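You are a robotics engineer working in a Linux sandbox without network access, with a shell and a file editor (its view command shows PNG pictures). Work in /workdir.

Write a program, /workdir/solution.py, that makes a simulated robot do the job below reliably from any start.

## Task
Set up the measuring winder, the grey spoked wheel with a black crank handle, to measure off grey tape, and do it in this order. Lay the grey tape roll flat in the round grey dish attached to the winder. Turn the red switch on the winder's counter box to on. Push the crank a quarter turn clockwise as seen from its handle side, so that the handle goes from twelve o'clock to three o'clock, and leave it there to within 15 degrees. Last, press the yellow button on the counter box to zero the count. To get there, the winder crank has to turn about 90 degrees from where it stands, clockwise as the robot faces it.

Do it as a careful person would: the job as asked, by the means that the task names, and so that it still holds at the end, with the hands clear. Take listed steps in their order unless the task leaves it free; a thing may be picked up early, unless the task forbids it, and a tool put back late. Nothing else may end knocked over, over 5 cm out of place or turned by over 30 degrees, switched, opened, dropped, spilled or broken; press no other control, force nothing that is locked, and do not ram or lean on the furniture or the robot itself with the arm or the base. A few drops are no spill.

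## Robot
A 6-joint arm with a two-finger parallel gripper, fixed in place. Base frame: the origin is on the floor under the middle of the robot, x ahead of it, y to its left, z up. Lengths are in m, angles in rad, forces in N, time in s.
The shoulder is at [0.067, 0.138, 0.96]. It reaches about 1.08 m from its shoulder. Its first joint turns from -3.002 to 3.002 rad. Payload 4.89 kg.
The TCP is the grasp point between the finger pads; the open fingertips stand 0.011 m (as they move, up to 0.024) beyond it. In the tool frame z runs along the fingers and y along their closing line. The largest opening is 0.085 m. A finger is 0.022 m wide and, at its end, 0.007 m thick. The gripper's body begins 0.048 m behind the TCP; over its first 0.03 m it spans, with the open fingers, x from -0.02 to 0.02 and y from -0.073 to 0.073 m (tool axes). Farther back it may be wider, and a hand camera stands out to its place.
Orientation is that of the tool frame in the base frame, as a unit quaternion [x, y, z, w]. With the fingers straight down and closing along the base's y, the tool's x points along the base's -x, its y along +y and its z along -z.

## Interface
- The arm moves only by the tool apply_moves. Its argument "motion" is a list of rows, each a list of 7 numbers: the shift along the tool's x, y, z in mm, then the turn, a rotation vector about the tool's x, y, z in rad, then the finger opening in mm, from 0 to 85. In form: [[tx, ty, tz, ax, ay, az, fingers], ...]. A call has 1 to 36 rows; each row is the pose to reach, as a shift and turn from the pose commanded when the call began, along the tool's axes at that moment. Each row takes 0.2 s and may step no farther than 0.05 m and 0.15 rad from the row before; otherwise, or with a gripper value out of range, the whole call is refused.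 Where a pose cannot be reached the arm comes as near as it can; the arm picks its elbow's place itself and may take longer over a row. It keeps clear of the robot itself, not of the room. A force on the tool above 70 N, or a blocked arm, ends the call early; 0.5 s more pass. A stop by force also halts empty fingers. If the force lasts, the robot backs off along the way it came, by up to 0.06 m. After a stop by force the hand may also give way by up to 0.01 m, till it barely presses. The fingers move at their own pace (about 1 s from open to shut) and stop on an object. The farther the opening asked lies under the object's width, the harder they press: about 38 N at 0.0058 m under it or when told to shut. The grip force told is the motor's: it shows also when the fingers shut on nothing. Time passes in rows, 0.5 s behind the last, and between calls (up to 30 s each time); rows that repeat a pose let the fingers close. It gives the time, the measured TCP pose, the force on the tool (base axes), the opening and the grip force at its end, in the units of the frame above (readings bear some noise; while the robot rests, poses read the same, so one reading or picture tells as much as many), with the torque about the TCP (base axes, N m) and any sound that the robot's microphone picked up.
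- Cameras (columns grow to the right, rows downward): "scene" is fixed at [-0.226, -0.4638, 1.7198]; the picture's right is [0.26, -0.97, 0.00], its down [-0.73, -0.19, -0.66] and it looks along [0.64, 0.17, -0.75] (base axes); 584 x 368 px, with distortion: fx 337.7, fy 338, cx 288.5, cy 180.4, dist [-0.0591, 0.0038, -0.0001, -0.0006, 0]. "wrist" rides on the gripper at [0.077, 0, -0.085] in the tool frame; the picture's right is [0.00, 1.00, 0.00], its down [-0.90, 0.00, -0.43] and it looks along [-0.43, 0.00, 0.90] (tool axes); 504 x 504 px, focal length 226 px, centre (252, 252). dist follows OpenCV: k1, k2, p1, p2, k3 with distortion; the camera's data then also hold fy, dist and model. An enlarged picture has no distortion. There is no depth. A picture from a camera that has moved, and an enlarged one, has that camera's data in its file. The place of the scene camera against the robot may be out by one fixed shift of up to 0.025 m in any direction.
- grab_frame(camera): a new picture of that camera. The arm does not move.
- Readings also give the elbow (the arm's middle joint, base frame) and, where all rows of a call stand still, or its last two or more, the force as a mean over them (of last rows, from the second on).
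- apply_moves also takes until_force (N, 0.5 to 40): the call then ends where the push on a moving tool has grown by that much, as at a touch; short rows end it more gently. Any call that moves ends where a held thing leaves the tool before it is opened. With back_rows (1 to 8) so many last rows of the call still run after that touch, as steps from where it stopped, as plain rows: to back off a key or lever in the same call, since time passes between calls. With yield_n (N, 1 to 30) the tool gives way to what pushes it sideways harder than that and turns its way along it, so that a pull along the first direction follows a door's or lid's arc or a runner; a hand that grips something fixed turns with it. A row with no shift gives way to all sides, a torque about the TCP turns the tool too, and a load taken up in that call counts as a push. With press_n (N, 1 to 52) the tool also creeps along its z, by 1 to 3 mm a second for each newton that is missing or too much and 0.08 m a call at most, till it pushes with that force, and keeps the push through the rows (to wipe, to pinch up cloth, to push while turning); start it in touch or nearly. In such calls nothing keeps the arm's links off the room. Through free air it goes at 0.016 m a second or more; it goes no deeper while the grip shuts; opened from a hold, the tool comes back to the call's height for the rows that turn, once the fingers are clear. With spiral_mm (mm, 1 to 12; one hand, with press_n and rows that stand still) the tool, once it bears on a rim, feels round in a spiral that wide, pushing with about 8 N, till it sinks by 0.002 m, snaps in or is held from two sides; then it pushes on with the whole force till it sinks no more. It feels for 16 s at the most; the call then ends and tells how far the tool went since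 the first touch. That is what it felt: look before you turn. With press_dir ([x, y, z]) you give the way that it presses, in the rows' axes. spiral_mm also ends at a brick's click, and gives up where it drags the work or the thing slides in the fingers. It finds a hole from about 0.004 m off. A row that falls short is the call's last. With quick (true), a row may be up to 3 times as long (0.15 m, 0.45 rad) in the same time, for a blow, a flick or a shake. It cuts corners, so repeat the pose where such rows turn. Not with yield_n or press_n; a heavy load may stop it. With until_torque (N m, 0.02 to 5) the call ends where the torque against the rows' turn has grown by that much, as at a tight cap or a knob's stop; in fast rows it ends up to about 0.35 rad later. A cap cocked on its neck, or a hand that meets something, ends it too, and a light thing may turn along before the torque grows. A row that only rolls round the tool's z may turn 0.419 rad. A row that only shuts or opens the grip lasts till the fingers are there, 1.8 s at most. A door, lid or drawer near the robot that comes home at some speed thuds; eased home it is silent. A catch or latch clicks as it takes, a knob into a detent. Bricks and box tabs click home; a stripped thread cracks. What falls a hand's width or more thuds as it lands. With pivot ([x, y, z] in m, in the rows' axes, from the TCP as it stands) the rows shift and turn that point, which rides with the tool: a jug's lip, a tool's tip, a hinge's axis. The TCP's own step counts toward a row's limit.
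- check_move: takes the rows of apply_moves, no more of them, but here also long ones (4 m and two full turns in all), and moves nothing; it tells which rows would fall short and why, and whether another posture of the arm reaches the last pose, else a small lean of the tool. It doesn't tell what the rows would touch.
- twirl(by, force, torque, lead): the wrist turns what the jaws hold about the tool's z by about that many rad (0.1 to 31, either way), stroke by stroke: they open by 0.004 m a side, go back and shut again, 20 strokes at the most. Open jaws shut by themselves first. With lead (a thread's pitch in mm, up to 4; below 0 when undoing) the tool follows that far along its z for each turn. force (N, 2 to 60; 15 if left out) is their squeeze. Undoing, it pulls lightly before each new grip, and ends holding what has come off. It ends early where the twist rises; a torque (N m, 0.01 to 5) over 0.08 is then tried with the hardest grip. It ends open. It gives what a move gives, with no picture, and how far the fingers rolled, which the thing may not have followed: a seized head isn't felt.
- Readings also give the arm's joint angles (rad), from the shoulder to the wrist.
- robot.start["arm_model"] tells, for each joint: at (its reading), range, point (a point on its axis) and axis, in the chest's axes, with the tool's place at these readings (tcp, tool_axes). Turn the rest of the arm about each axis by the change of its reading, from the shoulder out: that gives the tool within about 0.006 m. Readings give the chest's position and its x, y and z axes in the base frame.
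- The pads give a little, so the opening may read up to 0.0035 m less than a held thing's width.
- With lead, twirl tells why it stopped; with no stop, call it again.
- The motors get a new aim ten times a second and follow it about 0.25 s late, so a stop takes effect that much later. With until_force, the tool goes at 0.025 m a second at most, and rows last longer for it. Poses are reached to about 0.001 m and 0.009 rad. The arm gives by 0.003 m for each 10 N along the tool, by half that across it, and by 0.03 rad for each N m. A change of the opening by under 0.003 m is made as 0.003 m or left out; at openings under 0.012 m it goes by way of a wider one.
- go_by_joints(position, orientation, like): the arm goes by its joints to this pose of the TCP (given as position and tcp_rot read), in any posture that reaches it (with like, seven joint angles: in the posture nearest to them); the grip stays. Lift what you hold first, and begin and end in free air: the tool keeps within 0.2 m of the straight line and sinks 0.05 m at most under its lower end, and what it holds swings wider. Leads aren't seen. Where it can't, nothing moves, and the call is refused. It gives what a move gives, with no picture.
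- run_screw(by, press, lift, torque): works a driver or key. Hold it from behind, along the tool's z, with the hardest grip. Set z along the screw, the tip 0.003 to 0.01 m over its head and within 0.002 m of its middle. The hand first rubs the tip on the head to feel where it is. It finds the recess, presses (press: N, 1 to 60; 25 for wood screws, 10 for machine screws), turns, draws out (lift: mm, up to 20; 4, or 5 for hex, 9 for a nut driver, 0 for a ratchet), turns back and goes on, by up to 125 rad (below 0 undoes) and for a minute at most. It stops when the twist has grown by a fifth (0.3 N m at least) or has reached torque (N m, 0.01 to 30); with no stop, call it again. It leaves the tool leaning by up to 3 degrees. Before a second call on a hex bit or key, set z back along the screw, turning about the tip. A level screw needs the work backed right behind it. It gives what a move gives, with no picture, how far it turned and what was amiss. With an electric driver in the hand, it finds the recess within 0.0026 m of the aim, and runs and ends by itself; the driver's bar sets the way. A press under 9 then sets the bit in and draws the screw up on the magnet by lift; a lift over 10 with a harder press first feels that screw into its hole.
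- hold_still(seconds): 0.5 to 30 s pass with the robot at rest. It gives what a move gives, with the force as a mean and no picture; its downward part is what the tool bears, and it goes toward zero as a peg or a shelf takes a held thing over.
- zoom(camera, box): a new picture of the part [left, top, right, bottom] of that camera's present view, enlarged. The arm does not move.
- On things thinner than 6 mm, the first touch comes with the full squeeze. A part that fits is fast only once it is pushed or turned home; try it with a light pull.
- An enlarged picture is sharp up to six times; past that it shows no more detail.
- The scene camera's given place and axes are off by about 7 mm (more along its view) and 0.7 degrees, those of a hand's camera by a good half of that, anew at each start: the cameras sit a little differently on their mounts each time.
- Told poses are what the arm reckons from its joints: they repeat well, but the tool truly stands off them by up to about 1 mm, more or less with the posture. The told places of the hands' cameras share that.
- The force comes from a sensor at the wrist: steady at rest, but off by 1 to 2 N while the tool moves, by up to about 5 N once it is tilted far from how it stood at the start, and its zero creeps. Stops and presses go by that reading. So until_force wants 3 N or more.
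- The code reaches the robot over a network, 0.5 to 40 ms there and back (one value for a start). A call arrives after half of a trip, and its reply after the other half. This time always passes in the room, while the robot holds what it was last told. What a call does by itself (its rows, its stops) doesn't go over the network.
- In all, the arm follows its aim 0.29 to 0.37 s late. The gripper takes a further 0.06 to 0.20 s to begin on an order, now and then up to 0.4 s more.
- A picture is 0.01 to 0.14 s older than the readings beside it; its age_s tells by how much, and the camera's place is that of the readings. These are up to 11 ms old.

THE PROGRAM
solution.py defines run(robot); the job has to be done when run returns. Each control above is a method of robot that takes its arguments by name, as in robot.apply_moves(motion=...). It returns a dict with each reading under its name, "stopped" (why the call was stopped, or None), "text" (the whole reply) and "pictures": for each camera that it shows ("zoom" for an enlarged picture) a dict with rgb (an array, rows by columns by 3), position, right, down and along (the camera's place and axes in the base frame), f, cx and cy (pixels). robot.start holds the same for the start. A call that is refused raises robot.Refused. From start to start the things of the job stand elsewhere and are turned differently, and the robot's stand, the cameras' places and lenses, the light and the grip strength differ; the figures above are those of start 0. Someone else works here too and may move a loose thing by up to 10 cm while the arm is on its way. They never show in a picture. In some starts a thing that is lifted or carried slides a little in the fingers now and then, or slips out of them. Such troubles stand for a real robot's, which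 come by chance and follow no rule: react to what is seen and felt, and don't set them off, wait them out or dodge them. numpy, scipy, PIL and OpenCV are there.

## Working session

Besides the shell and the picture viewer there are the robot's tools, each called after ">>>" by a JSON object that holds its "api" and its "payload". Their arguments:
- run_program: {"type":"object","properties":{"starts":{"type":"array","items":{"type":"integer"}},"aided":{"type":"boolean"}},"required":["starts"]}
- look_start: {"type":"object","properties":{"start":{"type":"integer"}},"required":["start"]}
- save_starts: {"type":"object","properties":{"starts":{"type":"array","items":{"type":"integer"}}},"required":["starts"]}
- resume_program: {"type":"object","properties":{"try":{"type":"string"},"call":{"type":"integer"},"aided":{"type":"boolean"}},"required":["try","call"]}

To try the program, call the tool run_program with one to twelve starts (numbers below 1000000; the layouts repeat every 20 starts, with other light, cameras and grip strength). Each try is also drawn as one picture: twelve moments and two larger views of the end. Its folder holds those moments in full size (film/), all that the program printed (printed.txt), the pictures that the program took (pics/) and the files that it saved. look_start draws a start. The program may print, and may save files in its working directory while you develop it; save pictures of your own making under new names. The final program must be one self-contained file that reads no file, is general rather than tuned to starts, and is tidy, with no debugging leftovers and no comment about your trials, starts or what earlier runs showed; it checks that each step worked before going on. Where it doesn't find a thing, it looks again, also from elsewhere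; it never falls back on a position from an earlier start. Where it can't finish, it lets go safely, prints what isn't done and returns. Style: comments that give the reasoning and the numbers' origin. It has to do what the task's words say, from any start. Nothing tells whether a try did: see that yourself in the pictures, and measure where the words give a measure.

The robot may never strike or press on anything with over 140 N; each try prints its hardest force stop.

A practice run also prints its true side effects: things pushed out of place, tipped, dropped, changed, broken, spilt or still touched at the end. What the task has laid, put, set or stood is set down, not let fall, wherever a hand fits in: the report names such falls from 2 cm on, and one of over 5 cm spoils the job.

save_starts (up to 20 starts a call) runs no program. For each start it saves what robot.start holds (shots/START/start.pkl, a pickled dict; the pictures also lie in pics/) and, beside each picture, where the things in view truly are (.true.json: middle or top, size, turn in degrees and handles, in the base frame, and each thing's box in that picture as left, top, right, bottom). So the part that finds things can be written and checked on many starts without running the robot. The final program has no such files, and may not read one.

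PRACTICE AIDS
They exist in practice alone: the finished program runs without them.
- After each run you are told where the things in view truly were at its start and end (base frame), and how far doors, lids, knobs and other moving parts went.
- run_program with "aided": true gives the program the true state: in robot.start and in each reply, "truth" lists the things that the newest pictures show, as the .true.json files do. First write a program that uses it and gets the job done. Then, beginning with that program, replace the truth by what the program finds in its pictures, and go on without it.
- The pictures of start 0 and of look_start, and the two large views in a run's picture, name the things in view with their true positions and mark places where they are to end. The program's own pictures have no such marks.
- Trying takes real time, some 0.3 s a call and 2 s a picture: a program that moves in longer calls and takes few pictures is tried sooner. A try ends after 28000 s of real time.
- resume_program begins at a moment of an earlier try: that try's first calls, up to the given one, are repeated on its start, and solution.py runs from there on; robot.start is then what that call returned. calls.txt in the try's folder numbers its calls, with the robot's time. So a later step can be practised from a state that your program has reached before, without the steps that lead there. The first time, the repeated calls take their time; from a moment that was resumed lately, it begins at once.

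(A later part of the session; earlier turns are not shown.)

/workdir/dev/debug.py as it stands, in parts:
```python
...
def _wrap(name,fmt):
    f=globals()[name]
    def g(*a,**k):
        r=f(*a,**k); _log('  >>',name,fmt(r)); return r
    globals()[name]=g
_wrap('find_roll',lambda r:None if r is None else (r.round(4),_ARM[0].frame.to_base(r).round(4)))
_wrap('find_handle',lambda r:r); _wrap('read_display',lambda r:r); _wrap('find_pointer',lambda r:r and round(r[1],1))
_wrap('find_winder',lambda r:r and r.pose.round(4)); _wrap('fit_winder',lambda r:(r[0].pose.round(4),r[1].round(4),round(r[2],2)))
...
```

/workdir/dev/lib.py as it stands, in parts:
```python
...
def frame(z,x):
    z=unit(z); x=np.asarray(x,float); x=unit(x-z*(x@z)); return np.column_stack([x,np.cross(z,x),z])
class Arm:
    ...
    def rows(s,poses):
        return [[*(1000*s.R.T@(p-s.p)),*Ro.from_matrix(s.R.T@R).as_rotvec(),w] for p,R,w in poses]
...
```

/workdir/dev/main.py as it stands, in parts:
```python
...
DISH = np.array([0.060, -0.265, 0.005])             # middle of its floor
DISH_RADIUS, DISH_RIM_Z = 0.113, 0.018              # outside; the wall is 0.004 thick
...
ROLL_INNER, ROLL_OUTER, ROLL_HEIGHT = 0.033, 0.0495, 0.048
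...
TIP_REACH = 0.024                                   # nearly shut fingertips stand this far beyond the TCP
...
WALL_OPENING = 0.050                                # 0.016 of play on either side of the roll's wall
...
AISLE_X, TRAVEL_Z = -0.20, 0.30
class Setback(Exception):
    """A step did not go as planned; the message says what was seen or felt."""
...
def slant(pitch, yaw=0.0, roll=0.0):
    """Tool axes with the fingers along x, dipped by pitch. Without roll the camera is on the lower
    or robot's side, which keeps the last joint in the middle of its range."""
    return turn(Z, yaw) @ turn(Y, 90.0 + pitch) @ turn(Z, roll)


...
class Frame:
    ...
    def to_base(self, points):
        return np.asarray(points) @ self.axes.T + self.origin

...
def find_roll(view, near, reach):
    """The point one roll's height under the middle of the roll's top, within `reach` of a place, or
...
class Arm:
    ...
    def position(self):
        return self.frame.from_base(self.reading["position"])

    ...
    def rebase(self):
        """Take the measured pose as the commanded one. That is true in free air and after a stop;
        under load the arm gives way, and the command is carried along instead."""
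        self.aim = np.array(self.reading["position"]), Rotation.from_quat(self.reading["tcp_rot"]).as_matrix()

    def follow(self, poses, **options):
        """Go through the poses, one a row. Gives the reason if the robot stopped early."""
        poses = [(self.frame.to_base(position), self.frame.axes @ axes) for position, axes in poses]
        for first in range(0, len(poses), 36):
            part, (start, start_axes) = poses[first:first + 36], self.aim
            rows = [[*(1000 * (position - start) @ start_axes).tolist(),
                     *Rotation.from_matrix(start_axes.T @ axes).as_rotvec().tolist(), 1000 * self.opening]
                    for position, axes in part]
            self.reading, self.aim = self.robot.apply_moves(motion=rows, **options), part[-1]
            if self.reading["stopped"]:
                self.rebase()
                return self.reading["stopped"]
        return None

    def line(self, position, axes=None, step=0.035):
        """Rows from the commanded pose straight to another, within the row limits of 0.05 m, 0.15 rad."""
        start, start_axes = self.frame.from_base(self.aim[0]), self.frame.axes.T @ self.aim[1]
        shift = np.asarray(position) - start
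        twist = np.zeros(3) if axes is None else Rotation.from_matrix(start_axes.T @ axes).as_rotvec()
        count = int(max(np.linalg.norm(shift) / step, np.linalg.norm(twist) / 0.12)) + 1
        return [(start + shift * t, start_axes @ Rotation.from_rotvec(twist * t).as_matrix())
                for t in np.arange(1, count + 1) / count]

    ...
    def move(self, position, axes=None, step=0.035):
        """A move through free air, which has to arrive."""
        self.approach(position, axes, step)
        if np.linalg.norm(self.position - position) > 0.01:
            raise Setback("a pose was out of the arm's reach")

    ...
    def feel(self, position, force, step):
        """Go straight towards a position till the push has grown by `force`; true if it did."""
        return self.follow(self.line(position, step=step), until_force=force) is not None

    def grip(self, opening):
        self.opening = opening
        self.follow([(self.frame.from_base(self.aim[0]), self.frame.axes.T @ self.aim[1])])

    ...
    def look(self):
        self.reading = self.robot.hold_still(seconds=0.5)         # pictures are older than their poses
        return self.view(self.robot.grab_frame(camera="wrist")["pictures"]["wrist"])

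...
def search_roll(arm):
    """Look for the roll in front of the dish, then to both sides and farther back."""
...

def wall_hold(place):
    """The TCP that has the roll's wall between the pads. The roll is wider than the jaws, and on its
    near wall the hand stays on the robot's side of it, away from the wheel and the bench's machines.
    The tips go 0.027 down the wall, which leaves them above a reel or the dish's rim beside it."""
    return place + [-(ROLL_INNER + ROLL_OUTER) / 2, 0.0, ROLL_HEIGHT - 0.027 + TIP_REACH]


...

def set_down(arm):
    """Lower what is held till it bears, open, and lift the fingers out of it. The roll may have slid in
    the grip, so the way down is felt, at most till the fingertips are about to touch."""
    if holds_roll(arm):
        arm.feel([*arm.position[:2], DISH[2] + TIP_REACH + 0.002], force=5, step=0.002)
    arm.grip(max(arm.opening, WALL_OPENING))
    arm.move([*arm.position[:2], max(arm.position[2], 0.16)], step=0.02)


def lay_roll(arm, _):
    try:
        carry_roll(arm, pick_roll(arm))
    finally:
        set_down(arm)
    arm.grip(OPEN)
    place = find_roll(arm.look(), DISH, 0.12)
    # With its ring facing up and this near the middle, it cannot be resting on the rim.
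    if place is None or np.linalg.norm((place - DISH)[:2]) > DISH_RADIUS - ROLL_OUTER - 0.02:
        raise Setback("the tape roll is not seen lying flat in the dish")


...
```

```bash
cd /workdir && python3 - <<'EOF'
s=open('dev/main.py').read()
old=s[s.index('    def follow(self'):s.index('    def line(self')]
new='''    def rows(self, poses):
        """The poses as the robot takes them: shifts in mm and turns from the commanded pose."""
        start, start_axes = self.aim
        return [[*(1000 * (self.frame.to_base(position) - start) @ start_axes).tolist(),
                 *Rotation.from_matrix(start_axes.T @ self.frame.axes @ axes).as_rotvec().tolist(),
                 1000 * self.opening] for position, axes in poses]

    def reaches(self, poses):
        return "every row is in reach" in self.robot.check_move(motion=self.rows(poses))["text"]

    def follow(self, poses, **options):
        """Go through the poses, one a row. Gives the reason if the robot stopped early."""
        for first in range(0, len(poses), 36):
            part = poses[first:first + 36]
            self.reading = self.robot.apply_moves(motion=self.rows(part), **options)
            if self.reading["stopped"]:
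                self.rebase()
                return self.reading["stopped"]
            self.aim = self.frame.to_base(part[-1][0]), self.frame.axes @ part[-1][1]
        return None

'''
s=s.replace(old,new)
old=s[s.index('def wall_hold(place):'):s.index('def set_down(arm):')]
new='''def carry_route(place):
    """The roll's way into the dish: low, its underside 0.02 over the rim, and at the dish from the
    front so as to pass the wheel. From before the wheel it is first drawn back into the aisle."""
    corners = [place[:2], (place[0], DISH[1]), DISH[:2]]
    if place[1] > DISH[1] + 0.08 and place[0] > AISLE_X + ROLL_OUTER:
        corners[1:2] = [(AISLE_X + ROLL_OUTER, y) for y in (place[1], DISH[1])]
    return [np.array([x, y, DISH_RIM_Z + 0.02]) for x, y in corners]


def over(position):
    """Where the hand leaves the aisle to go down to a position."""
    return np.array([min(position[0], AISLE_X), position[1], TRAVEL_Z])


def choose_hold(arm, place):
    """The TCP's offset from the roll's place and the tool's axes for a grip on the roll's wall, since
    the roll is wider than the jaws. The tips go 0.027 down it and so stay above a reel or a rim.

    On the near wall the hand keeps away from the wheel and the bench's machines; the camera juts out
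    0.1, to the side with the more room. Where the forearm would meet the robot's mast, the left wall
    is taken instead, with the wrist leaning outwards as far as it has to."""
    wall, up = (ROLL_INNER + ROLL_OUTER) / 2, (ROLL_HEIGHT - 0.027 + TIP_REACH) * Z
    holds = [(up - wall * X, slant(90, 90 if place[1] > DISH[1] - 0.1 else -90))]
    holds += [(up + wall * Y, slant(90 + lean)) for lean in (0, 12, 24)]
    # Closer looks will still shift the place a little, so a hold with 0.015 to spare all round is best.
    for spare, (offset, axes) in product((0.015, 0.0), holds):
        around = [place + spare * (x * X + y * Y) for x, y in product((-1, 1), repeat=2)]
        way = [over(place + offset)] + [point + offset for point in [place + 0.12 * Z, *around, *carry_route(place)]]
        if arm.reaches([(point, axes) for point in way]):
            return offset, axes
    raise Setback("the tape roll lies out of the arm's reach")


def holds_roll(arm):
    """The wall is 0.017 thick, and up to 0.03 between the pads while the roll leans."""
    return arm.opening == 0 and 0.010 < arm.width < 0.034


def pick_roll(arm):
    """Grip the roll; gives its place and the hold's offset. Someone may move it meanwhile, so it is
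    followed down to the last centimetres, and the hand only goes on while the looks agree."""
    place = search_roll(arm)
    offset, axes = choose_hold(arm, place)
    arm.move(over(place + offset), axes)
    arm.move(place + offset + 0.16 * Z, axes)
    for height, tolerance in ((0.12, 0.03), (0.06, 0.012)):      # at 0.06 the tips are 0.03 over the roll
        arm.move(place + offset + height * Z, axes)
        seen = find_roll(arm.look(), place, 0.05)
        if seen is None or np.linalg.norm((seen - place)[:2]) > tolerance:
            raise Setback("the tape roll is no longer where it was seen")
        place = seen
    arm.grip(WALL_OPENING)
    arm.move(place + offset + 0.05 * Z, axes)
    if arm.feel(place + offset, force=6, step=0.004):
        raise Setback("the fingers met something on their way round the roll's wall")
    arm.grip(0.0)
    if not holds_roll(arm):
        raise Setback(f"the fingers shut to {arm.width:.3f} m, which is not the roll's wall")
    return place, offset


def carry_roll(arm, place, offset):
    for point in carry_route(place):
        arm.move(point + offset, step=0.015)
        if not holds_roll(arm):
            raise Setback("the tape roll slipped out of the fingers")


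'''
s=s.replace(old,new)
s=s.replace("carry_roll(arm, pick_roll(arm))","carry_roll(arm, *pick_roll(arm))")
s=s.replace("DISH[2] + TIP_REACH + 0.002], force=5","DISH[2] + TIP_REACH + 0.004], force=5")
open('dev/main.py','w').write(s)
d=open('dev/debug.py').read()
d=d.replace("_wrap('find_handle'","_wrap('choose_hold',lambda r:(r[0].round(3),r[1][:,2].round(2))); _wrap('find_handle'")
open('dev/debug.py','w').write(d)
EOF
cat dev/main.py dev/debug.py > solution.py; python3 -c "import ast;ast.parse(open('solution.py').read())"
```

```text
(no output)
```

>>> {"api": "run_program", "payload": {"starts": [5,6,9,11,12,13,15,16,17,18,19]}}

```text
start 5: the program ran to its end; ended at 163 s after 110 calls; force stops 0; side effects: none; picture: runs/016_start5/film.png
truly, at the start (base frame, m): tape roll middle [0.069, -0.617, 0.824], turned 28.0 degrees; pay-off dish top [0.364, -0.711, 0.805], turned -135.0 degrees; measuring winder power switch middle [0.631, -0.313, 0.85], turned to 0.0 degrees (shut 0.0, open 70.0); winder crank middle [0.513, -0.485, 1.024], turned to 0.0 degrees (shut 0.0, open 360.0); zero button middle [0.71, -0.243, 0.83], slid to -0.0 (shut 0.0, open 0.004)
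truly, at the end (base frame, m): tape roll middle [0.365, -0.709, 0.829], turned 29.0 degrees; measuring winder power switch middle [0.631, -0.313, 0.85], turned to 70.0 degrees (shut 0.0, open 70.0); winder crank middle [0.51, -0.488, 1.02], turned to 90.2 degrees (shut 0.0, open 360.0); zero button middle [0.71, -0.243, 0.83], slid to -0.0 (shut 0.0, open 0.004); wiping cloth middle [0.46, -0.11, 0.801], its own corners [[0.457, -0.005, 0.801], [0.362, -0.132, 0.801], [0.462, -0.211, 0.801], [0.557, -0.085, 0.801]], 100% lying open; parts box middle [0.778, -0.071, 0.83], turned -135.0 degrees
truly, parts that move: measuring winder power switch turns from 0 (shut) to 70 (open) degrees: 0 at the start, 0 to 70 on the way, 70 at the end; winder crank turns from 0 (shut) to 360 (open) degrees: 0 at the start, 0 to 90.2 on the way, 90.2 at the end; zero button slides from 0 (shut) to 4 (open) mm: -0 at the start, -0 to 4 on the way, -0 at the end; laser marker door turns from 0 (shut) to 110 (open) degrees: 0 at the start, 0 to 0 on the way, 0 at the end
The winder is set up.
frame [  0.5091  -0.4801   0.7997 -44.9339] mount [-1.2  2.4  2.4 -4.7 -0.1  6.6] fmax 18.8

start 6: the program ran to its end; ended at 162 s after 110 calls; force stops 0; side effects: none; picture: runs/016_start6/film.png
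truly, at the start (base frame, m): tape roll middle [0.221, -0.745, 0.824], turned -85.0 degrees; pay-off dish top [0.47, -0.746, 0.805], turned -135.0 degrees; measuring winder power switch middle [0.737, -0.348, 0.85], turned to 0.0 degrees (shut 0.0, open 70.0); winder crank middle [0.619, -0.52, 1.024], turned to 0.0 degrees (shut 0.0, open 360.0); tape reel middle [0.247, -0.489, 0.808], turned -135.0 degrees
truly, at the end (base frame, m): tape roll middle [0.468, -0.745, 0.829], turned -85.0 degrees; pay-off dish top [0.47, -0.746, 0.805], turned -135.0 degrees; measuring winder power switch middle [0.737, -0.348, 0.85], turned to 70.0 degrees (shut 0.0, open 70.0); winder crank middle [0.616, -0.523, 1.02], turned to 90.0 degrees (shut 0.0, open 360.0); zero button middle [0.816, -0.279, 0.83], slid to -0.0 (shut 0.0, open 0.004); wiping cloth middle [0.567, -0.145, 0.801], its own corners [[0.563, -0.04, 0.801], [0.468, -0.167, 0.801], [0.568, -0.247, 0.801], [0.663, -0.12, 0.801]], 100% lying open; parts box middle [0.764, 0.014, 0.83], turned -135.0 degrees; parts box middle [0.884, -0.106, 0.83], turned -135.0 degrees
truly, parts that move: measuring winder power switch turns from 0 (shut) to 70 (open) degrees: 0 at the start, 0 to 70 on the way, 70 at the end; winder crank turns from 0 (shut) to 360 (open) degrees: 0 at the start, 0 to 90 on the way, 90 at the end; zero button slides from 0 (shut) to 4 (open) mm: -0 at the start, -0 to 4 on the way, -0 at the end; laser marker door turns from 0 (shut) to 110 (open) degrees: 0 at the start, 0 to 0 on the way, 0 at the end
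The winder is set up.
frame [  0.6153  -0.5147   0.7994 -45.1336] mount [-6.1  1.7 -8.1 -7.1  0.6  5.5] fmax 22.3

start 9: the program ran to its end; ended at 196 s after 135 calls; force stops 0; side effects: none; picture: runs/016_start9/film.png
truly, at the start (base frame, m): tape roll middle [0.042, -0.598, 0.824], turned 24.0 degrees; pay-off dish top [0.4, -0.675, 0.805], turned -135.0 degrees; measuring winder power switch middle [0.666, -0.277, 0.85], turned to 0.0 degrees (shut 0.0, open 70.0); winder crank middle [0.548, -0.449, 1.024], turned to 0.0 degrees (shut 0.0, open 360.0)
truly, at the end (base frame, m): tape roll middle [0.398, -0.673, 0.829], turned 28.0 degrees; pay-off dish top [0.4, -0.675, 0.805], turned -135.0 degrees; measuring winder power switch middle [0.666, -0.277, 0.85], turned to 70.0 degrees (shut 0.0, open 70.0); winder crank middle [0.546, -0.452, 1.02], turned to 89.6 degrees (shut 0.0, open 360.0); zero button middle [0.745, -0.208, 0.83], slid to -0.0 (shut 0.0, open 0.004); wiping cloth middle [0.496, -0.075, 0.801], its own corners [[0.492, 0.03, 0.801], [0.397, -0.096, 0.801], [0.497, -0.176, 0.801], [0.592, -0.049, 0.801]], 100% lying open; parts box middle [0.693, 0.085, 0.83], turned -135.0 degrees; parts box middle [0.813, -0.035, 0.83], turned -135.0 degrees
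truly, parts that move: measuring winder power switch turns from 0 (shut) to 70 (open) degrees: 0 at the start, 0 to 70 on the way, 70 at the end; winder crank turns from 0 (shut) to 360 (open) degrees: 0 at the start, 0 to 89.6 on the way, 89.6 at the end; zero button slides from 0 (shut) to 4 (open) mm: -0 at the start, -0 to 4 on the way, -0 at the end; laser marker door turns from 0 (shut) to 110 (open) degrees: 0 at the start, 0 to 0 on the way, 0 at the end
Setback: the hand was stopped (stopped in row 21: the held thing left the tool; the commanded pose is now the measured one).
The winder is set up.
frame [  0.5441  -0.4441   0.7993 -45.0752] mount [-1.7 -3.6 -6.2  4.2 -1.5  3.5] fmax 19.6

start 11: the program ran to its end; ended at 158 s after 110 calls; force stops 0; side effects: none; picture: runs/016_start11/film.png
truly, at the start (base frame, m): tape roll middle [0.334, -0.43, 0.824], turned -135.0 degrees; pay-off dish top [0.4, -0.675, 0.805], turned -135.0 degrees; measuring winder power switch middle [0.666, -0.277, 0.85], turned to 0.0 degrees (shut 0.0, open 70.0); winder crank middle [0.548, -0.449, 1.024], turned to 0.0 degrees (shut 0.0, open 360.0); zero button middle [0.745, -0.208, 0.83], slid to -0.0 (shut 0.0, open 0.004); wiping cloth middle [0.496, -0.075, 0.801], its own corners [[0.492, 0.03, 0.801], [0.397, -0.096, 0.801], [0.497, -0.176, 0.801], [0.592, -0.049, 0.801]], 100% lying open
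truly, at the end (base frame, m): tape roll middle [0.397, -0.675, 0.829], turned -137.0 degrees; pay-off dish top [0.4, -0.675, 0.805], turned -135.0 degrees; measuring winder power switch middle [0.666, -0.277, 0.85], turned to 70.0 degrees (shut 0.0, open 70.0); winder crank middle [0.546, -0.452, 1.02], turned to 90.2 degrees (shut 0.0, open 360.0); zero button middle [0.745, -0.208, 0.83], slid to -0.0 (shut 0.0, open 0.004); wiping cloth middle [0.496, -0.075, 0.801], its own corners [[0.492, 0.03, 0.801], [0.397, -0.096, 0.801], [0.497, -0.176, 0.801], [0.592, -0.049, 0.801]], 100% lying open; parts box middle [0.693, 0.085, 0.83], turned -135.0 degrees; parts box middle [0.813, -0.035, 0.83], turned -135.0 degrees
truly, parts that move: measuring winder power switch turns from 0 (shut) to 70 (open) degrees: 0 at the start, 0 to 70 on the way, 70 at the end; winder crank turns from 0 (shut) to 360 (open) degrees: 0 at the start, 0 to 90.2 on the way, 90.2 at the end; zero button slides from 0 (shut) to 4 (open) mm: -0 at the start, -0 to 4 on the way, -0 at the end
The winder is set up.
frame [  0.5441  -0.4449   0.7997 -45.08  ] mount [-1.8  2.   3.5 -5.1 -0.4  5.6] fmax 18.7

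start 12: the program ran to its end; ended at 188 s after 129 calls; force stops 0; side effects: none; picture: runs/016_start12/film.png
truly, at the start (base frame, m): tape roll middle [0.086, -0.552, 0.824], turned 80.0 degrees; pay-off dish top [0.47, -0.746, 0.805], turned -135.0 degrees; measuring winder power switch middle [0.737, -0.348, 0.85], turned to 0.0 degrees (shut 0.0, open 70.0); winder crank middle [0.619, -0.52, 1.024], turned to 0.0 degrees (shut 0.0, open 360.0); zero button middle [0.816, -0.279, 0.83], slid to -0.0 (shut 0.0, open 0.004)
truly, at the end (base frame, m): tape roll middle [0.471, -0.744, 0.829], turned 80.0 degrees; measuring winder power switch middle [0.737, -0.348, 0.85], turned to 70.0 degrees (shut 0.0, open 70.0); winder crank middle [0.616, -0.523, 1.02], turned to 90.5 degrees (shut 0.0, open 360.0); zero button middle [0.816, -0.279, 0.83], slid to -0.0 (shut 0.0, open 0.004); wiping cloth middle [0.567, -0.145, 0.801], its own corners [[0.563, -0.04, 0.801], [0.468, -0.167, 0.801], [0.568, -0.247, 0.801], [0.663, -0.12, 0.801]], 100% lying open; parts box middle [0.884, -0.106, 0.83], turned -135.0 degrees
truly, parts that move: measuring winder power switch turns from 0 (shut) to 70 (open) degrees: 0 at the start, 0 to 70 on the way, 70 at the end; winder crank turns from 0 (shut) to 360 (open) degrees: 0 at the start, 0 to 90.5 on the way, 90.5 at the end; zero button slides from 0 (shut) to 4 (open) mm: -0 at the start, -0 to 4 on the way, -0 at the end; laser marker door turns from 0 (shut) to 110 (open) degrees: 0 at the start, 0 to 0 on the way, 0 at the end
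Setback: the fingers shut to 0.000 m, which is not the roll's wall.
The winder is set up.
frame [  0.616   -0.5157   0.7992 -44.8935] mount [ 0.3 -1.1  0.5  2.1  1.4  4.1] fmax 21.6

start 13: the program ran to its end; ended at 162 s after 113 calls; force stops 0; side effects: none; picture: runs/016_start13/film.png
truly, at the start (base frame, m): tape roll middle [0.258, -0.763, 0.824], turned 128.0 degrees; pay-off dish top [0.435, -0.711, 0.805], turned -135.0 degrees; measuring winder power switch middle [0.701, -0.313, 0.85], turned to 0.0 degrees (shut 0.0, open 70.0); winder crank middle [0.584, -0.485, 1.024], turned to 0.0 degrees (shut 0.0, open 360.0); zero button middle [0.781, -0.243, 0.83], slid to -0.0 (shut 0.0, open 0.004)
truly, at the end (base frame, m): tape roll middle [0.432, -0.708, 0.829], turned 127.0 degrees; measuring winder power switch middle [0.701, -0.313, 0.85], turned to 70.0 degrees (shut 0.0, open 70.0); winder crank middle [0.581, -0.488, 1.02], turned to 90.1 degrees (shut 0.0, open 360.0); zero button middle [0.781, -0.243, 0.83], slid to -0.0 (shut 0.0, open 0.004); wiping cloth middle [0.531, -0.11, 0.801], its own corners [[0.527, -0.005, 0.801], [0.433, -0.132, 0.801], [0.533, -0.211, 0.801], [0.627, -0.085, 0.801]], 100% lying open; parts box middle [0.849, -0.071, 0.83], turned -135.0 degrees
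truly, parts that move: measuring winder power switch turns from 0 (shut) to 70 (open) degrees: 0 at the start, 0 to 70 on the way, 70 at the end; winder crank turns from 0 (shut) to 360 (open) degrees: 0 at the start, 0 to 90.1 on the way, 90.1 at the end; zero button slides from 0 (shut) to 4 (open) mm: -0 at the start, -0 to 4 on the way, -0 at the end; laser marker door turns from 0 (shut) to 110 (open) degrees: 0 at the start, 0 to 0 on the way, 0 at the end
The winder is set up.
frame [  0.5791  -0.4801   0.8002 -45.2881] mount [ 5.1 -2.4  7.1  0.8 -1.3  1.1] fmax 17.3

start 15: the program ran to its end; ended at 159 s after 109 calls; force stops 0; side effects: none; picture: runs/016_start15/film.png
truly, at the start (base frame, m): tape roll middle [0.115, -0.44, 0.824], turned 57.0 degrees; pay-off dish top [0.4, -0.746, 0.805], turned -135.0 degrees; measuring winder power switch middle [0.666, -0.348, 0.85], turned to 0.0 degrees (shut 0.0, open 70.0); winder crank middle [0.548, -0.52, 1.024], turned to 0.0 degrees (shut 0.0, open 360.0)
truly, at the end (base frame, m): tape roll middle [0.398, -0.745, 0.829], turned 56.0 degrees; pay-off dish top [0.4, -0.746, 0.805], turned -135.0 degrees; measuring winder power switch middle [0.666, -0.348, 0.85], turned to 70.0 degrees (shut 0.0, open 70.0); winder crank middle [0.546, -0.523, 1.02], turned to 90.3 degrees (shut 0.0, open 360.0); zero button middle [0.745, -0.279, 0.83], slid to -0.0 (shut 0.0, open 0.004); wiping cloth middle [0.496, -0.145, 0.801], its own corners [[0.492, -0.04, 0.801], [0.397, -0.167, 0.801], [0.497, -0.247, 0.801], [0.592, -0.12, 0.801]], 100% lying open; parts box middle [0.693, 0.014, 0.83], turned -135.0 degrees; parts box middle [0.813, -0.106, 0.83], turned -135.0 degrees
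truly, parts that move: measuring winder power switch turns from 0 (shut) to 70 (open) degrees: 0 at the start, 0 to 70 on the way, 70 at the end; winder crank turns from 0 (shut) to 360 (open) degrees: 0 at the start, 0 to 90.3 on the way, 90.3 at the end; zero button slides from 0 (shut) to 4 (open) mm: -0 at the start, -0 to 4 on the way, -0 at the end
The winder is set up.
frame [  0.5443  -0.5157   0.7994 -45.1725] mount [ 5.7 -1.5 -2.6 -0.4 -1.4  1.4] fmax 19.0

start 16: the program ran to its end; ended at 155 s after 109 calls; force stops 0; side effects: none; picture: runs/016_start16/film.png
truly, at the start (base frame, m): tape roll middle [0.143, -0.489, 0.824], turned 38.0 degrees; pay-off dish top [0.4, -0.675, 0.805], turned -135.0 degrees; measuring winder power switch middle [0.666, -0.277, 0.85], turned to 0.0 degrees (shut 0.0, open 70.0); winder crank middle [0.548, -0.449, 1.024], turned to 0.0 degrees (shut 0.0, open 360.0); zero button middle [0.745, -0.208, 0.83], slid to -0.0 (shut 0.0, open 0.004)
truly, at the end (base frame, m): tape roll middle [0.4, -0.674, 0.829], turned 37.0 degrees; pay-off dish top [0.4, -0.675, 0.805], turned -135.0 degrees; measuring winder power switch middle [0.666, -0.277, 0.85], turned to 70.0 degrees (shut 0.0, open 70.0); winder crank middle [0.546, -0.452, 1.02], turned to 90.1 degrees (shut 0.0, open 360.0); zero button middle [0.745, -0.208, 0.83], slid to -0.0 (shut 0.0, open 0.004); wiping cloth middle [0.496, -0.075, 0.801], its own corners [[0.492, 0.03, 0.801], [0.397, -0.096, 0.801], [0.497, -0.176, 0.801], [0.592, -0.049, 0.801]], 100% lying open; parts box middle [0.693, 0.085, 0.83], turned -135.0 degrees; parts box middle [0.813, -0.035, 0.83], turned -135.0 degrees
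truly, parts that move: measuring winder power switch turns from 0 (shut) to 70 (open) degrees: 0 at the start, 0 to 70 on the way, 70 at the end; winder crank turns from 0 (shut) to 360 (open) degrees: 0 at the start, 0 to 90.1 on the way, 90.1 at the end; zero button slides from 0 (shut) to 4 (open) mm: -0 at the start, -0 to 4 on the way, -0 at the end
The winder is set up.
frame [  0.5455  -0.4447   0.7991 -44.9722] mount [-1.5 -3.6  4.2 -1.8  3.3  2.8] fmax 12.6

start 17: the program ran to its end; ended at 174 s after 119 calls; force stops 0; side effects: none; picture: runs/016_start17/film.png
truly, at the start (base frame, m): tape roll middle [0.15, -0.399, 0.824], turned 106.0 degrees; pay-off dish top [0.364, -0.711, 0.805], turned -135.0 degrees; measuring winder power switch middle [0.631, -0.313, 0.85], turned to 0.0 degrees (shut 0.0, open 70.0); winder crank middle [0.513, -0.485, 1.024], turned to 0.0 degrees (shut 0.0, open 360.0)
truly, at the end (base frame, m): tape roll middle [0.361, -0.707, 0.829], turned 105.0 degrees; pay-off dish top [0.364, -0.711, 0.805], turned -135.0 degrees; measuring winder power switch middle [0.631, -0.313, 0.85], turned to 70.0 degrees (shut 0.0, open 70.0); winder crank middle [0.51, -0.488, 1.02], turned to 89.6 degrees (shut 0.0, open 360.0); zero button middle [0.71, -0.243, 0.83], slid to -0.0 (shut 0.0, open 0.004); wiping cloth middle [0.46, -0.11, 0.801], its own corners [[0.457, -0.005, 0.801], [0.362, -0.132, 0.801], [0.462, -0.211, 0.801], [0.557, -0.085, 0.801]], 100% lying open; parts box middle [0.658, 0.049, 0.83], turned -135.0 degrees; parts box middle [0.778, -0.071, 0.83], turned -135.0 degrees; tape reel middle [0.317, -0.277, 0.808], turned -135.0 degrees
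truly, parts that move: measuring winder power switch turns from 0 (shut) to 70 (open) degrees: 0 at the start, 0 to 70 on the way, 70 at the end; winder crank turns from 0 (shut) to 360 (open) degrees: 0 at the start, 0 to 89.6 on the way, 89.6 at the end; zero button slides from 0 (shut) to 4 (open) mm: -0 at the start, -0 to 4 on the way, -0 at the end
The winder is set up.
frame [  0.508   -0.479    0.7994 -45.3817] mount [-1.2 -2.  -2.5 -3.1 -4.3  0.2] fmax 17.7

start 18: the program ran to its end; ended at 161 s after 109 calls; force stops 0; side effects: none; picture: runs/016_start18/film.png
truly, at the start (base frame, m): tape roll middle [0.144, -0.511, 0.824], turned -132.0 degrees; pay-off dish top [0.364, -0.711, 0.805], turned -135.0 degrees; measuring winder power switch middle [0.631, -0.313, 0.85], turned to 0.0 degrees (shut 0.0, open 70.0); winder crank middle [0.513, -0.485, 1.024], turned to 0.0 degrees (shut 0.0, open 360.0); zero button middle [0.71, -0.243, 0.83], slid to -0.0 (shut 0.0, open 0.004); tape reel middle [0.299, -0.441, 0.808], turned -135.0 degrees
truly, at the end (base frame, m): tape roll middle [0.362, -0.706, 0.829], turned -133.0 degrees; measuring winder power switch middle [0.631, -0.313, 0.85], turned to 70.0 degrees (shut 0.0, open 70.0); winder crank middle [0.51, -0.488, 1.02], turned to 90.4 degrees (shut 0.0, open 360.0); zero button middle [0.71, -0.243, 0.83], slid to -0.0 (shut 0.0, open 0.004); wiping cloth middle [0.46, -0.11, 0.801], its own corners [[0.457, -0.005, 0.801], [0.362, -0.132, 0.801], [0.462, -0.211, 0.801], [0.557, -0.085, 0.801]], 100% lying open; parts box middle [0.658, 0.049, 0.83], turned -135.0 degrees; parts box middle [0.778, -0.071, 0.83], turned -135.0 degrees
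truly, parts that move: measuring winder power switch turns from 0 (shut) to 70 (open) degrees: 0 at the start, 0 to 70 on the way, 70 at the end; winder crank turns from 0 (shut) to 360 (open) degrees: 0 at the start, 0 to 90.4 on the way, 90.4 at the end; zero button slides from 0 (shut) to 4 (open) mm: -0 at the start, -0 to 4 on the way, -0 at the end
The winder is set up.
frame [  0.5082  -0.4792   0.799  -45.3217] mount [ 0.4 -5.3 -0.4 -1.1  6.4  4.7] fmax 19.3

start 19: the program ran to its end; ended at 162 s after 110 calls; force stops 0; side effects: none; picture: runs/016_start19/film.png
truly, at the start (base frame, m): tape roll middle [0.168, -0.41, 0.824], turned -33.0 degrees; pay-off dish top [0.435, -0.711, 0.805], turned -135.0 degrees; measuring winder power switch middle [0.701, -0.313, 0.85], turned to 0.0 degrees (shut 0.0, open 70.0); winder crank middle [0.584, -0.485, 1.024], turned to 0.0 degrees (shut 0.0, open 360.0)
truly, at the end (base frame, m): tape roll middle [0.433, -0.71, 0.829], turned -33.0 degrees; pay-off dish top [0.435, -0.711, 0.805], turned -135.0 degrees; measuring winder power switch middle [0.701, -0.313, 0.85], turned to 70.0 degrees (shut 0.0, open 70.0); winder crank middle [0.581, -0.488, 1.02], turned to 90.6 degrees (shut 0.0, open 360.0); zero button middle [0.781, -0.243, 0.83], slid to -0.0 (shut 0.0, open 0.004); wiping cloth middle [0.531, -0.11, 0.801], its own corners [[0.527, -0.005, 0.801], [0.433, -0.132, 0.801], [0.533, -0.211, 0.801], [0.627, -0.085, 0.801]], 100% lying open; parts box middle [0.728, 0.049, 0.83], turned -135.0 degrees; parts box middle [0.849, -0.071, 0.83], turned -135.0 degrees; tape reel middle [0.38, -0.285, 0.808], turned -135.0 degrees
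truly, parts that move: measuring winder power switch turns from 0 (shut) to 70 (open) degrees: 0 at the start, 0 to 70 on the way, 70 at the end; winder crank turns from 0 (shut) to 360 (open) degrees: 0 at the start, 0 to 90.6 on the way, 90.6 at the end; zero button slides from 0 (shut) to 4 (open) mm: -0 at the start, -0 to 4 on the way, -0 at the end
The winder is set up.
frame [  0.5776  -0.4818   0.7987 -45.2503] mount [-1.5  0.9  0.9 -5.8  6.7  7.5] fmax 18.1
```

```bash
cd /workdir && for d in runs/016_*; do echo $d $(grep -E "choose_hold" $d/log.txt | cut -c15-) ; grep -E "^joints" $d/log.txt; grep -E "find_winder|find_pointer [0-9N]|find_handle|read_display" $d/log.txt | cut -c4-32 | tr '\n' '|'; echo; grep -E "out of reach|stopped" $d/log.txt | cut -c1-170; done; sed -n 34,105p runs/016_start9/log.txt | cut -c1-170
```

```text
runs/016_start11 (([-0.041, 0. , 0.045]), ([ 0., 0., -1.]))
joints [-1.55 -0.46 0. 1.27 1.36 0.89 -2.31] [-0.32 0.67 0. 2.68 4.6 2.32 1.71]
find_winder [ 0.5414 -0.4451 |read_display (False, False)|find_pointer 31.9|read_display (True, False)|find_handle 0.274140393733220|find_handle 90.27154194568452|find_pointer 33.3|read_display (True, True)|
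50 apply 65.4 [ 18.8 -265.2 50.1] F [-0.1 -0.1 0.5] M [ 0.05 -0.02 -0.02] w 0.0156 28.7 {'stopped': "stopped in row 20: the force on the tool changed by as much as was as
runs/016_start12 (([-0.041, 0. , 0.045]), ([ 0., -0., -1.])) (([-0.041, 0. , 0.045]), ([ 0., 0., -1.]))
joints [-1.84 -0.15 0. 0.81 1.16 1.05 -2.47] [-0.39 0.9 0. 2.42 4.38 2.28 1.72]
find_winder [ 0.6167 -0.5197 |read_display (False, False)|find_pointer 32.4|read_display (True, False)|find_handle -0.0|find_handle 90.40924860803494|find_pointer 32.9|read_display (True, True)|
69 apply 94.6 [ 18.9 -264.2 49.4] F [0.8 0.1 0.3] M [-0.04 0.09 0.04] w 0.0157 40.0 {'stopped': "stopped in row 21: the force on the tool changed by as much as was asked;
runs/016_start13 (([-0.041, 0. , 0.045]), ([ 0., -0., -1.]))
joints [-1.7 -0.28 0. 1.06 1.11 1. -1.16] [-0.36 0.77 0. 2.56 4.48 2.3 1.72]
find_winder [ 0.576 -0.4851 0|read_display (False, False)|find_pointer 32.1|read_display (True, False)|find_handle 0.412192741402322|find_handle 90.40634623330904|find_pointer 32.0|read_display (True, True)|
53 apply 69.9 [ 18.7 -264.7 50.4] F [0.3 0.1 0.9] M [-0.05 0.01 0. ] w 0.0187 42.5 {'stopped': "stopped in row 19: the force on the tool changed by as much as was asked; 
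runs/016_start15 (([-0.041, 0. , 0.045]), ([ 0., 0., -1.]))
joints [-1.86 -0.29 0. 0.99 1.19 0.87 -2.64] [-0.44 0.82 0. 2.52 4.47 2.26 1.75]
find_winder [ 0.5497 -0.527 0|read_display (False, False)|find_pointer 32.3|read_display (True, False)|find_handle 0.409248608034938|find_handle 90.40348473505875|find_pointer 31.8|read_display (True, True)|
50 apply 67.4 [ 19.4 -265.7 50.2] F [-0.1 -0.8 0.5] M [ 0.08 -0.02 0. ] w 0.0187 25.6 {'stopped': "stopped in row 20: the force on the tool changed by as much as was aske
runs/016_start16 (([-0.041, 0. , 0.045]), ([ 0., 0., -1.]))
joints [-1.75 -0.46 0. 1.25 1.27 0.88 -2.53] [-0.31 0.68 0. 2.68 4.59 2.33 1.72]
find_winder [ 0.5469 -0.4489 |read_display (False, False)|find_pointer 31.9|read_display (True, False)|find_handle 0.328338981770726|find_handle 89.59365376669096|find_pointer 32.2|read_display (True, True)|
50 apply 64.6 [ 19.2 -265. 50.1] F [ 0.1 -0.3 0.6] M [0.04 0.01 0.02] w 0.0179 37.9 {'stopped': "stopped in row 20: the force on the tool changed by as much as was asked;
runs/016_start17 (([-0.041, 0. , 0.045]), ([ 0., 0., -1.]))
joints [-1.86 -0.48 0. 1.08 1.08 0.77 -2.65] [-0.2 0.71 0. 2.65 4.58 2.29 1.74]
find_winder None|find_winder None|find_winder [ 0.5138 -0.4801 |read_display (False, False)|find_pointer 32.4|read_display (True, False)|find_handle 1.236407602856142|find_handle 89.59365376669096|find_pointer 32.8|read_display (True, True)|
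59 apply 81.0 [ 19. -264.2 49.2] F [-0.1 -0.2 1.7] M [ 0. -0.04 0.04] w 0.0188 31.9 {'stopped': "stopped in row 21: the force on the tool changed by as much as was asked;
runs/016_start18 (([-0.041, 0. , 0.045]), ([ 0., 0., -1.]))
joints [-1.74 -0.48 0. 1.2 1.31 0.78 -2.52] [-0.4 0.7 0. 2.65 4.58 2.28 1.75]
find_winder [ 0.5081 -0.4894 |read_display (False, False)|find_pointer 32.3|read_display (True, False)|find_handle 0.412192741402322|find_handle 90.40634623330904|find_pointer 32.9|read_display (True, True)|
50 apply 66.8 [ 18.3 -263.9 56.1] F [-0.1 -1.2 0.5] M [0.16 0. 0.01] w 0.0152 41.7 {'stopped': "stopped in row 17: the force on the tool changed by as much as was asked; 
runs/016_start19 (([-0.041, 0. , 0.045]), ([ 0., 0., -1.]))
joints [-1.76 -0.3 0. 1.06 1.15 1.03 -2.54] [-0.36 0.78 0. 2.55 4.49 2.3 1.77]
find_winder [ 0.5701 -0.4853 |read_display (False, False)|find_pointer 32.5|read_display (True, False)|find_handle 0.412192741402322|find_handle 90.40634623330904|find_pointer 32.4|read_display (True, True)|
50 apply 67.1 [ 19.1 -264.7 49.4] F [0.6 0.1 0.7] M [-0.04 0.08 0.03] w 0.0176 35.1 {'stopped': "stopped in row 21: the force on the tool changed by as much as was asked;
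runs/016_start5 (([-0.041, 0. , 0.045]), ([ 0., -0., -1.]))
joints [-1.84 -0.48 0. 1.19 1.22 0.76 -1.16] [-0.4 0.71 0. 2.66 4.58 2.28 1.75]
find_winder [ 0.5041 -0.4773 |read_display (False, False)|find_pointer 32.3|read_display (True, False)|find_handle -0.0|find_handle 90.40924860803494|find_pointer 33.1|read_display (True, True)|
50 apply 68.2 [ 19.1 -264.2 50.1] F [ 0.4 -0. 1. ] M [0.02 0.04 0.01] w 0.0194 29.8 {'stopped': "stopped in row 21: the force on the tool changed by as much as was asked;
runs/016_start6 (([-0.041, 0. , 0.045]), ([ 0., -0., -1.]))
joints [-1.62 -0.17 0. 0.82 1.42 1.06 -0.99] [-0.39 0.89 0. 2.42 4.38 2.29 1.72]
find_winder [ 0.6179 -0.5123 |read_display (False, False)|find_pointer 32.7|read_display (True, False)|find_handle 0.412192741402322|find_handle 90.40634623330904|find_pointer 32.5|read_display (True, True)|
50 apply 67.5 [ 19.3 -264.9 49.5] F [-0.1 -0.1 0.4] M [-0. 0.01 0.03] w 0.0192 30.8 {'stopped': "stopped in row 20: the force on the tool changed by as much as was asked;
runs/016_start9 (([0. , 0.041, 0.045]), ([ 0., 0., -1.])) (([-0.041, 0. , 0.045]), ([ 0., 0., -1.]))
joints [-1.79 -0.46 0. 1.14 1.13 0.9 -2.31] [-0.31 0.69 0. 2.67 4.6 2.32 1.74]
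find_winder [ 0.5541 -0.4492 |read_display (False, False)|find_pointer 32.5|read_display (True, False)|find_handle 0.164642591407465|find_handle 89.59075139196504|find_pointer 32.1|read_display (True, True)|
50 apply 62.8 [ 55. -224.5 82.3] F [-0.4 -0.1 -0.5] M [ 0.01 -0.06 0.01] w 0.0 29.7 {'stopped': 'stopped in row 21: the held thing left the tool; the commanded pose is no
75 apply 99.7 [ 18.8 -264.7 44.2] F [-0.4 -0. 0. ] M [-0.01 -0.04 0. ] w 0.0196 36.7 {'stopped': "stopped in row 23: the force on the tool changed by as much as was asked
>> find_pointer -35.0
>> fit_winder (([ 0.5441, -0.4441, 0.7993, -45.0752]), ([-0.0017, -0.0036, -0.0062, 0.0042, -0.0015, 0.0035]), 0.99)
28 apply 29.8 [-72.8 282.5 161.7] F [ 0.2 0.8 -0.3] M [-0.11 -0.04 -0.02] w 0.0853 0.0
29 apply 31.3 [-200. 281.6 161.2] F [-0.1 0.3 -0.2] M [-0.04 -0.06 0.03] w 0.0853 0.0
30 apply 32.8 [-200.5 282.5 300.5] F [ 0.4 0.8 -0.5] M [-0.1 -0.04 -0.02] w 0.0853 0.1
31 apply 36.7 [-201.8 -265. 301.5] F [ 0.2 -0.5 -0.5] M [ 0.07 0.06 -0.01] w 0.0853 0.1
32 hold_ 37.7 [-201.7 -264.9 301.5] F [ 0.1 0.1 -0.2] M [-0. 0.03 -0.01] w 0.0853 0.0
>> find_roll (([-0.2459, -0.4634, -0. ]), ([ 0.0424, -0.5973, 0.7993]))
>> choose_hold (([0. , 0.041, 0.045]), ([ 0., 0., -1.]))
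36 apply 40.2 [-245.1 -422.3 301. ] F [-0.1 -0. -0.4] M [ 0.01 -0.01 0.02] w 0.0853 0.0
37 apply 41.5 [-245.7 -422.5 204.6] F [-1. -0.6 -0.1] M [ 0.09 -0.13 0.01] w 0.0853 0.1
38 apply 42.6 [-246.4 -422.3 165.3] F [-0.6 0.1 -0.4] M [ 0.01 -0.09 0.02] w 0.0853 0.0
39 hold_ 43.7 [-246.3 -422.4 165.4] F [-0.8 0.2 -0.5] M [-0.01 -0.11 0.02] w 0.0853 0.1
>> find_roll (([-0.2459, -0.4634, -0. ]), ([ 0.0424, -0.5973, 0.7993]))
41 apply 44.9 [-245.1 -421.7 104.9] F [-0.1 -0.4 -1. ] M [ 0.05 -0.01 0.01] w 0.0853 0.0
42 hold_ 45.9 [-245.1 -421.8 104.9] F [-0.2 -0.2 -0.6] M [ 0.04 -0.04 0. ] w 0.0853 0.0
>> find_roll (([-0.2462, -0.4635, 0. ]), ([ 0.0421, -0.5971, 0.7993]))
44 apply 47.6 [-245.1 -421.7 104.9] F [-0.4 -0.1 -0.3] M [ 0.02 -0.05 0. ] w 0.0504 0.0
45 apply 48.5 [-246.2 -422.4 94.5] F [-0.3 -0.3 0.2] M [ 0.05 -0.05 0.02] w 0.0504 0.0
46 apply 51.8 [-246.1 -422.5 45.1] F [-0.7 -0.1 -0.6] M [ 0.04 -0.11 0.02] w 0.0504 0.0
47 apply 53.3 [-246.1 -422.5 45.1] F [-0.2 -0.2 -0.3] M [ 0.04 -0.06 0.02] w 0.0168 37.0
48 apply 54.6 [-246.2 -422.3 83.2] F [-0.2 0.1 -1.7] M [ 0.01 -0.03 0. ] w 0.0168 36.7
49 apply 58.1 [-246.2 -223.3 83.8] F [ 0. -0.4 -1.7] M [ 0.08 -0.01 0. ] w 0.0164 36.6
50 apply 62.8 [ 55. -224.5 82.3] F [-0.4 -0.1 -0.5] M [ 0.01 -0.06 0.01] w 0.0 29.7 {'stopped': 'stopped in row 21: the held thing left the tool; the commanded pose is no
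51 apply 64.5 [ 55.3 -224.5 82.5] F [-0.4 0.3 -0.5] M [-0.04 -0.06 0.01] w 0.0504 0.0
52 apply 66.0 [ 54.8 -224.5 160.2] F [-0.4 0.4 -0.7] M [-0.06 -0.04 -0.01] w 0.0504 0.1
53 apply 67.1 [ 55.3 -224.4 190.2] F [-0.3 -0.4 -0.3] M [ 0.06 -0.04 0. ] w 0.0504 0.1
54 apply 69.5 [-200.1 -224.1 190.4] F [ 0.2 0.1 -0.3] M [-0.01 0.04 0.02] w 0.0504 0.0
55 apply 71.0 [-199.9 -224.4 300. ] F [-0.6 0.1 -0.8] M [-0.01 -0.1 0. ] w 0.0504 0.1
56 apply 72.1 [-200. -264.7 300.2] F [-0.4 0.4 -0.5] M [-0.05 -0.04 0. ] w 0.0853 0.0
57 hold_ 73.1 [-200. -264.7 300.3] F [-0.2 0.2 -0.5] M [-0.02 -0.01 0. ] w 0.0853 0.1
>> find_roll (([ 0.0115, -0.2645, -0. ]), ([ 0.365 , -0.6391, 0.7993]))
>> choose_hold (([-0.041, 0. , 0.045]), ([ 0., 0., -1.]))
60 apply 77.3 [-200.1 -265.2 299.8] F [ 0.1 0.1 -0.1] M [-0.02 0.02 0. ] w 0.0853 0.1
61 apply 79.2 [ -29.1 -263.2 205.1] F [-0.2 0.1 0. ] M [-0.01 -0.04 0.01] w 0.0853 0.0
62 apply 80.3 [ -30.1 -265.6 165.3] F [-0.7 -0.1 -0.1] M [ 0.04 -0.09 0.01] w 0.0853 0.1
63 hold_ 81.3 [ -30. -265.6 165.4] F [-0.5 -0.1 -0.2] M [ 0.02 -0.06 0.01] w 0.0853 0.0
>> find_roll (([ 0.0015, -0.2631, 0.01 ]), ([ 0.3589, -0.631 , 0.8093]))
65 apply 82.6 [ -39.7 -262.9 115.5] F [-0.2 -0.2 -0.6] M [ 0.04 -0.01 0.01] w 0.0853 0.0
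66 hold_ 83.6 [ -39.6 -262.8 115.7] F [-0.5 -0.1 -0.1] M [ 0.01 -0.06 0. ] w 0.0853 0.0
>> find_roll (([ 0.0013, -0.2633, 0.01 ]), ([ 0.3586, -0.631 , 0.8093]))
68 apply 85.2 [ -39.6 -262.8 115.7] F [-0.6 -0.4 0. ] M [ 0.08 -0.07 0. ] w 0.0504 0.0
69 apply 86.1 [ -40.1 -263.9 104.6] F [-0.6 -0.3 -0.3] M [ 0.04 -0.08 0.01] w 0.0504 0.0
70 apply 89.5 [ -39.3 -263. 55.1] F [ 0.1 -0.5 0.3] M [0.06 0. 0.02] w 0.0504 0.1
71 apply 91.2 [ -39.3 -263. 55.1] F [ 0.4 -0.1 0.2] M [0.01 0.09 0.02] w 0.0196 36.5
72 apply 92.3 [ -39.7 -262.7 83.2] F [-0.1 -0.1 -1. ] M [ 0.04 0.01 -0.01] w 0.0196 37.1
73 apply 93.2 [ -40. -265.7 82.8] F [ 0.1 -0.1 -0.9] M [0.02 0.05 0. ] w 0.0196 36.9
74 apply 94.7 [ 18.4 -264.6 82.7] F [-0.3 -0.4 -1.2] M [0.06 0. 0. ] w 0.0196 36.8
75 apply 99.7 [ 18.8 -264.7 44.2] F [-0.4 -0. 0. ] M [-0.01 -0.04 0. ] w 0.0196 36.7 {'stopped': "stopped in row 23: the force on the tool changed by as much as was asked
76 apply 101.2 [ 18.9 -264.7 44.2] F [-0.8 0.2 -0.2] M [-0.02 -0.11 0. ] w 0.0504 0.1
77 apply 103.2 [ 18.8 -264.5 160. ] F [-0.1 0.1 -0.7] M [-0.02 -0.01 -0.02] w 0.0504 0.1
78 apply 104.7 [ 18.8 -264.5 160.1] F [-0.3 -0.3 -0.7] M [ 0.04 -0.04 -0.01] w 0.0853 0.1
79 hold_ 105.7 [ 18.8 -264.5 160. ] F [-0.4 0.2 -1.1] M [-0.02 -0.05 0. ] w 0.0853 0.1
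>> find_roll (([ 0.0575, -0.266 , 0.01 ]), ([ 0.3964, -0.6727, 0.8093]))
81 apply 107.0 [ 18.8 -264.7 190.2] F [-0.1 -1. -0.2] M [ 0.15 -0.02 0. ] w 0.0853 0.0
82 apply 109.1 [-200.3 -264.7 190.2] F [ 0.1 -0.8 -0.4] M [0.11 0.02 0.01] w 0.0853 0.1
83 apply 110.6 [-200.1 -264.6 300.3] F [-0.1 -0.5 -0.9] M [ 0.07 -0.01 -0.01] w 0.0853 0.1
84 apply 114.3 [-200.1 257.3 302.6] F [-0.3 0.7 0.2] M [-0.08 -0.06 0. ] w 0.0853 0.0
85 apply 116.5 [-66.4 259.2 136.5] F [ 0.2 1.2 -0.2] M [-0.14 -0.04 -0.05] w 0.0853 0.1
86 hold_ 117.5 [-66.5 259.2 136.4] F [-0.1 1. -0.4] M [-0.13 -0.1 -0.04] w 0.0853 0.0
>> find_pointer -35.0
>> read_display (False, False)
88 apply 119.5 [-81.5 229.5 84.8] F [1.3 1.5 0.3] M [-0.17 0.11 -0.18] w 0.03 0.0
89 apply 120.4 [-81.8 228.6 84.5] F [1.2 2.1 0.3] M [-0.21 0.08 -0.23] w 0.03 0.1
90 apply 123.1 [-55.6 211.3 58.9] F [ 0.9 2.2 -0.7] M [-0.28 -0.04 -0.23] w 0.03 0.1
91 apply 124.6 [-55.3 210.5 59.4] F [ 0.6 -1.1 0.9] M [-0.26 0.32 -0.51] w 0.01 36.7
92 apply 130.2 [-55.5 197.8 59.7] F [-1.8 -1.9 -0.6] M [-0.54 -0.15 0.14] w 0.01 37.3 {'heard': 'click'}
93 apply 131.4 [-55.7 198.3 58.5] F [-0.4 0.5 -1.2] M [-0.01 -0.19 -0.05] w 0.0296 0.0
94 apply 133.2 [-81. 180.5 83. ] F [-0.8 0.6 -0.9] M [-0.03 -0.18 -0.08] w 0.0296 0.1
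95 apply 135.1 [-66.4 257.7 138.3] F [ 0.5 0.6 -0.2] M [-0.09 -0.04 -0.02] w 0.0853 0.1
96 hold_ 136.1 [-66.1 257.6 138.2] F [ 0.4 0.6 -0.5] M [-0.08 -0.07 -0.02] w 0.0853 0.1
>> find_pointer 32.5
```

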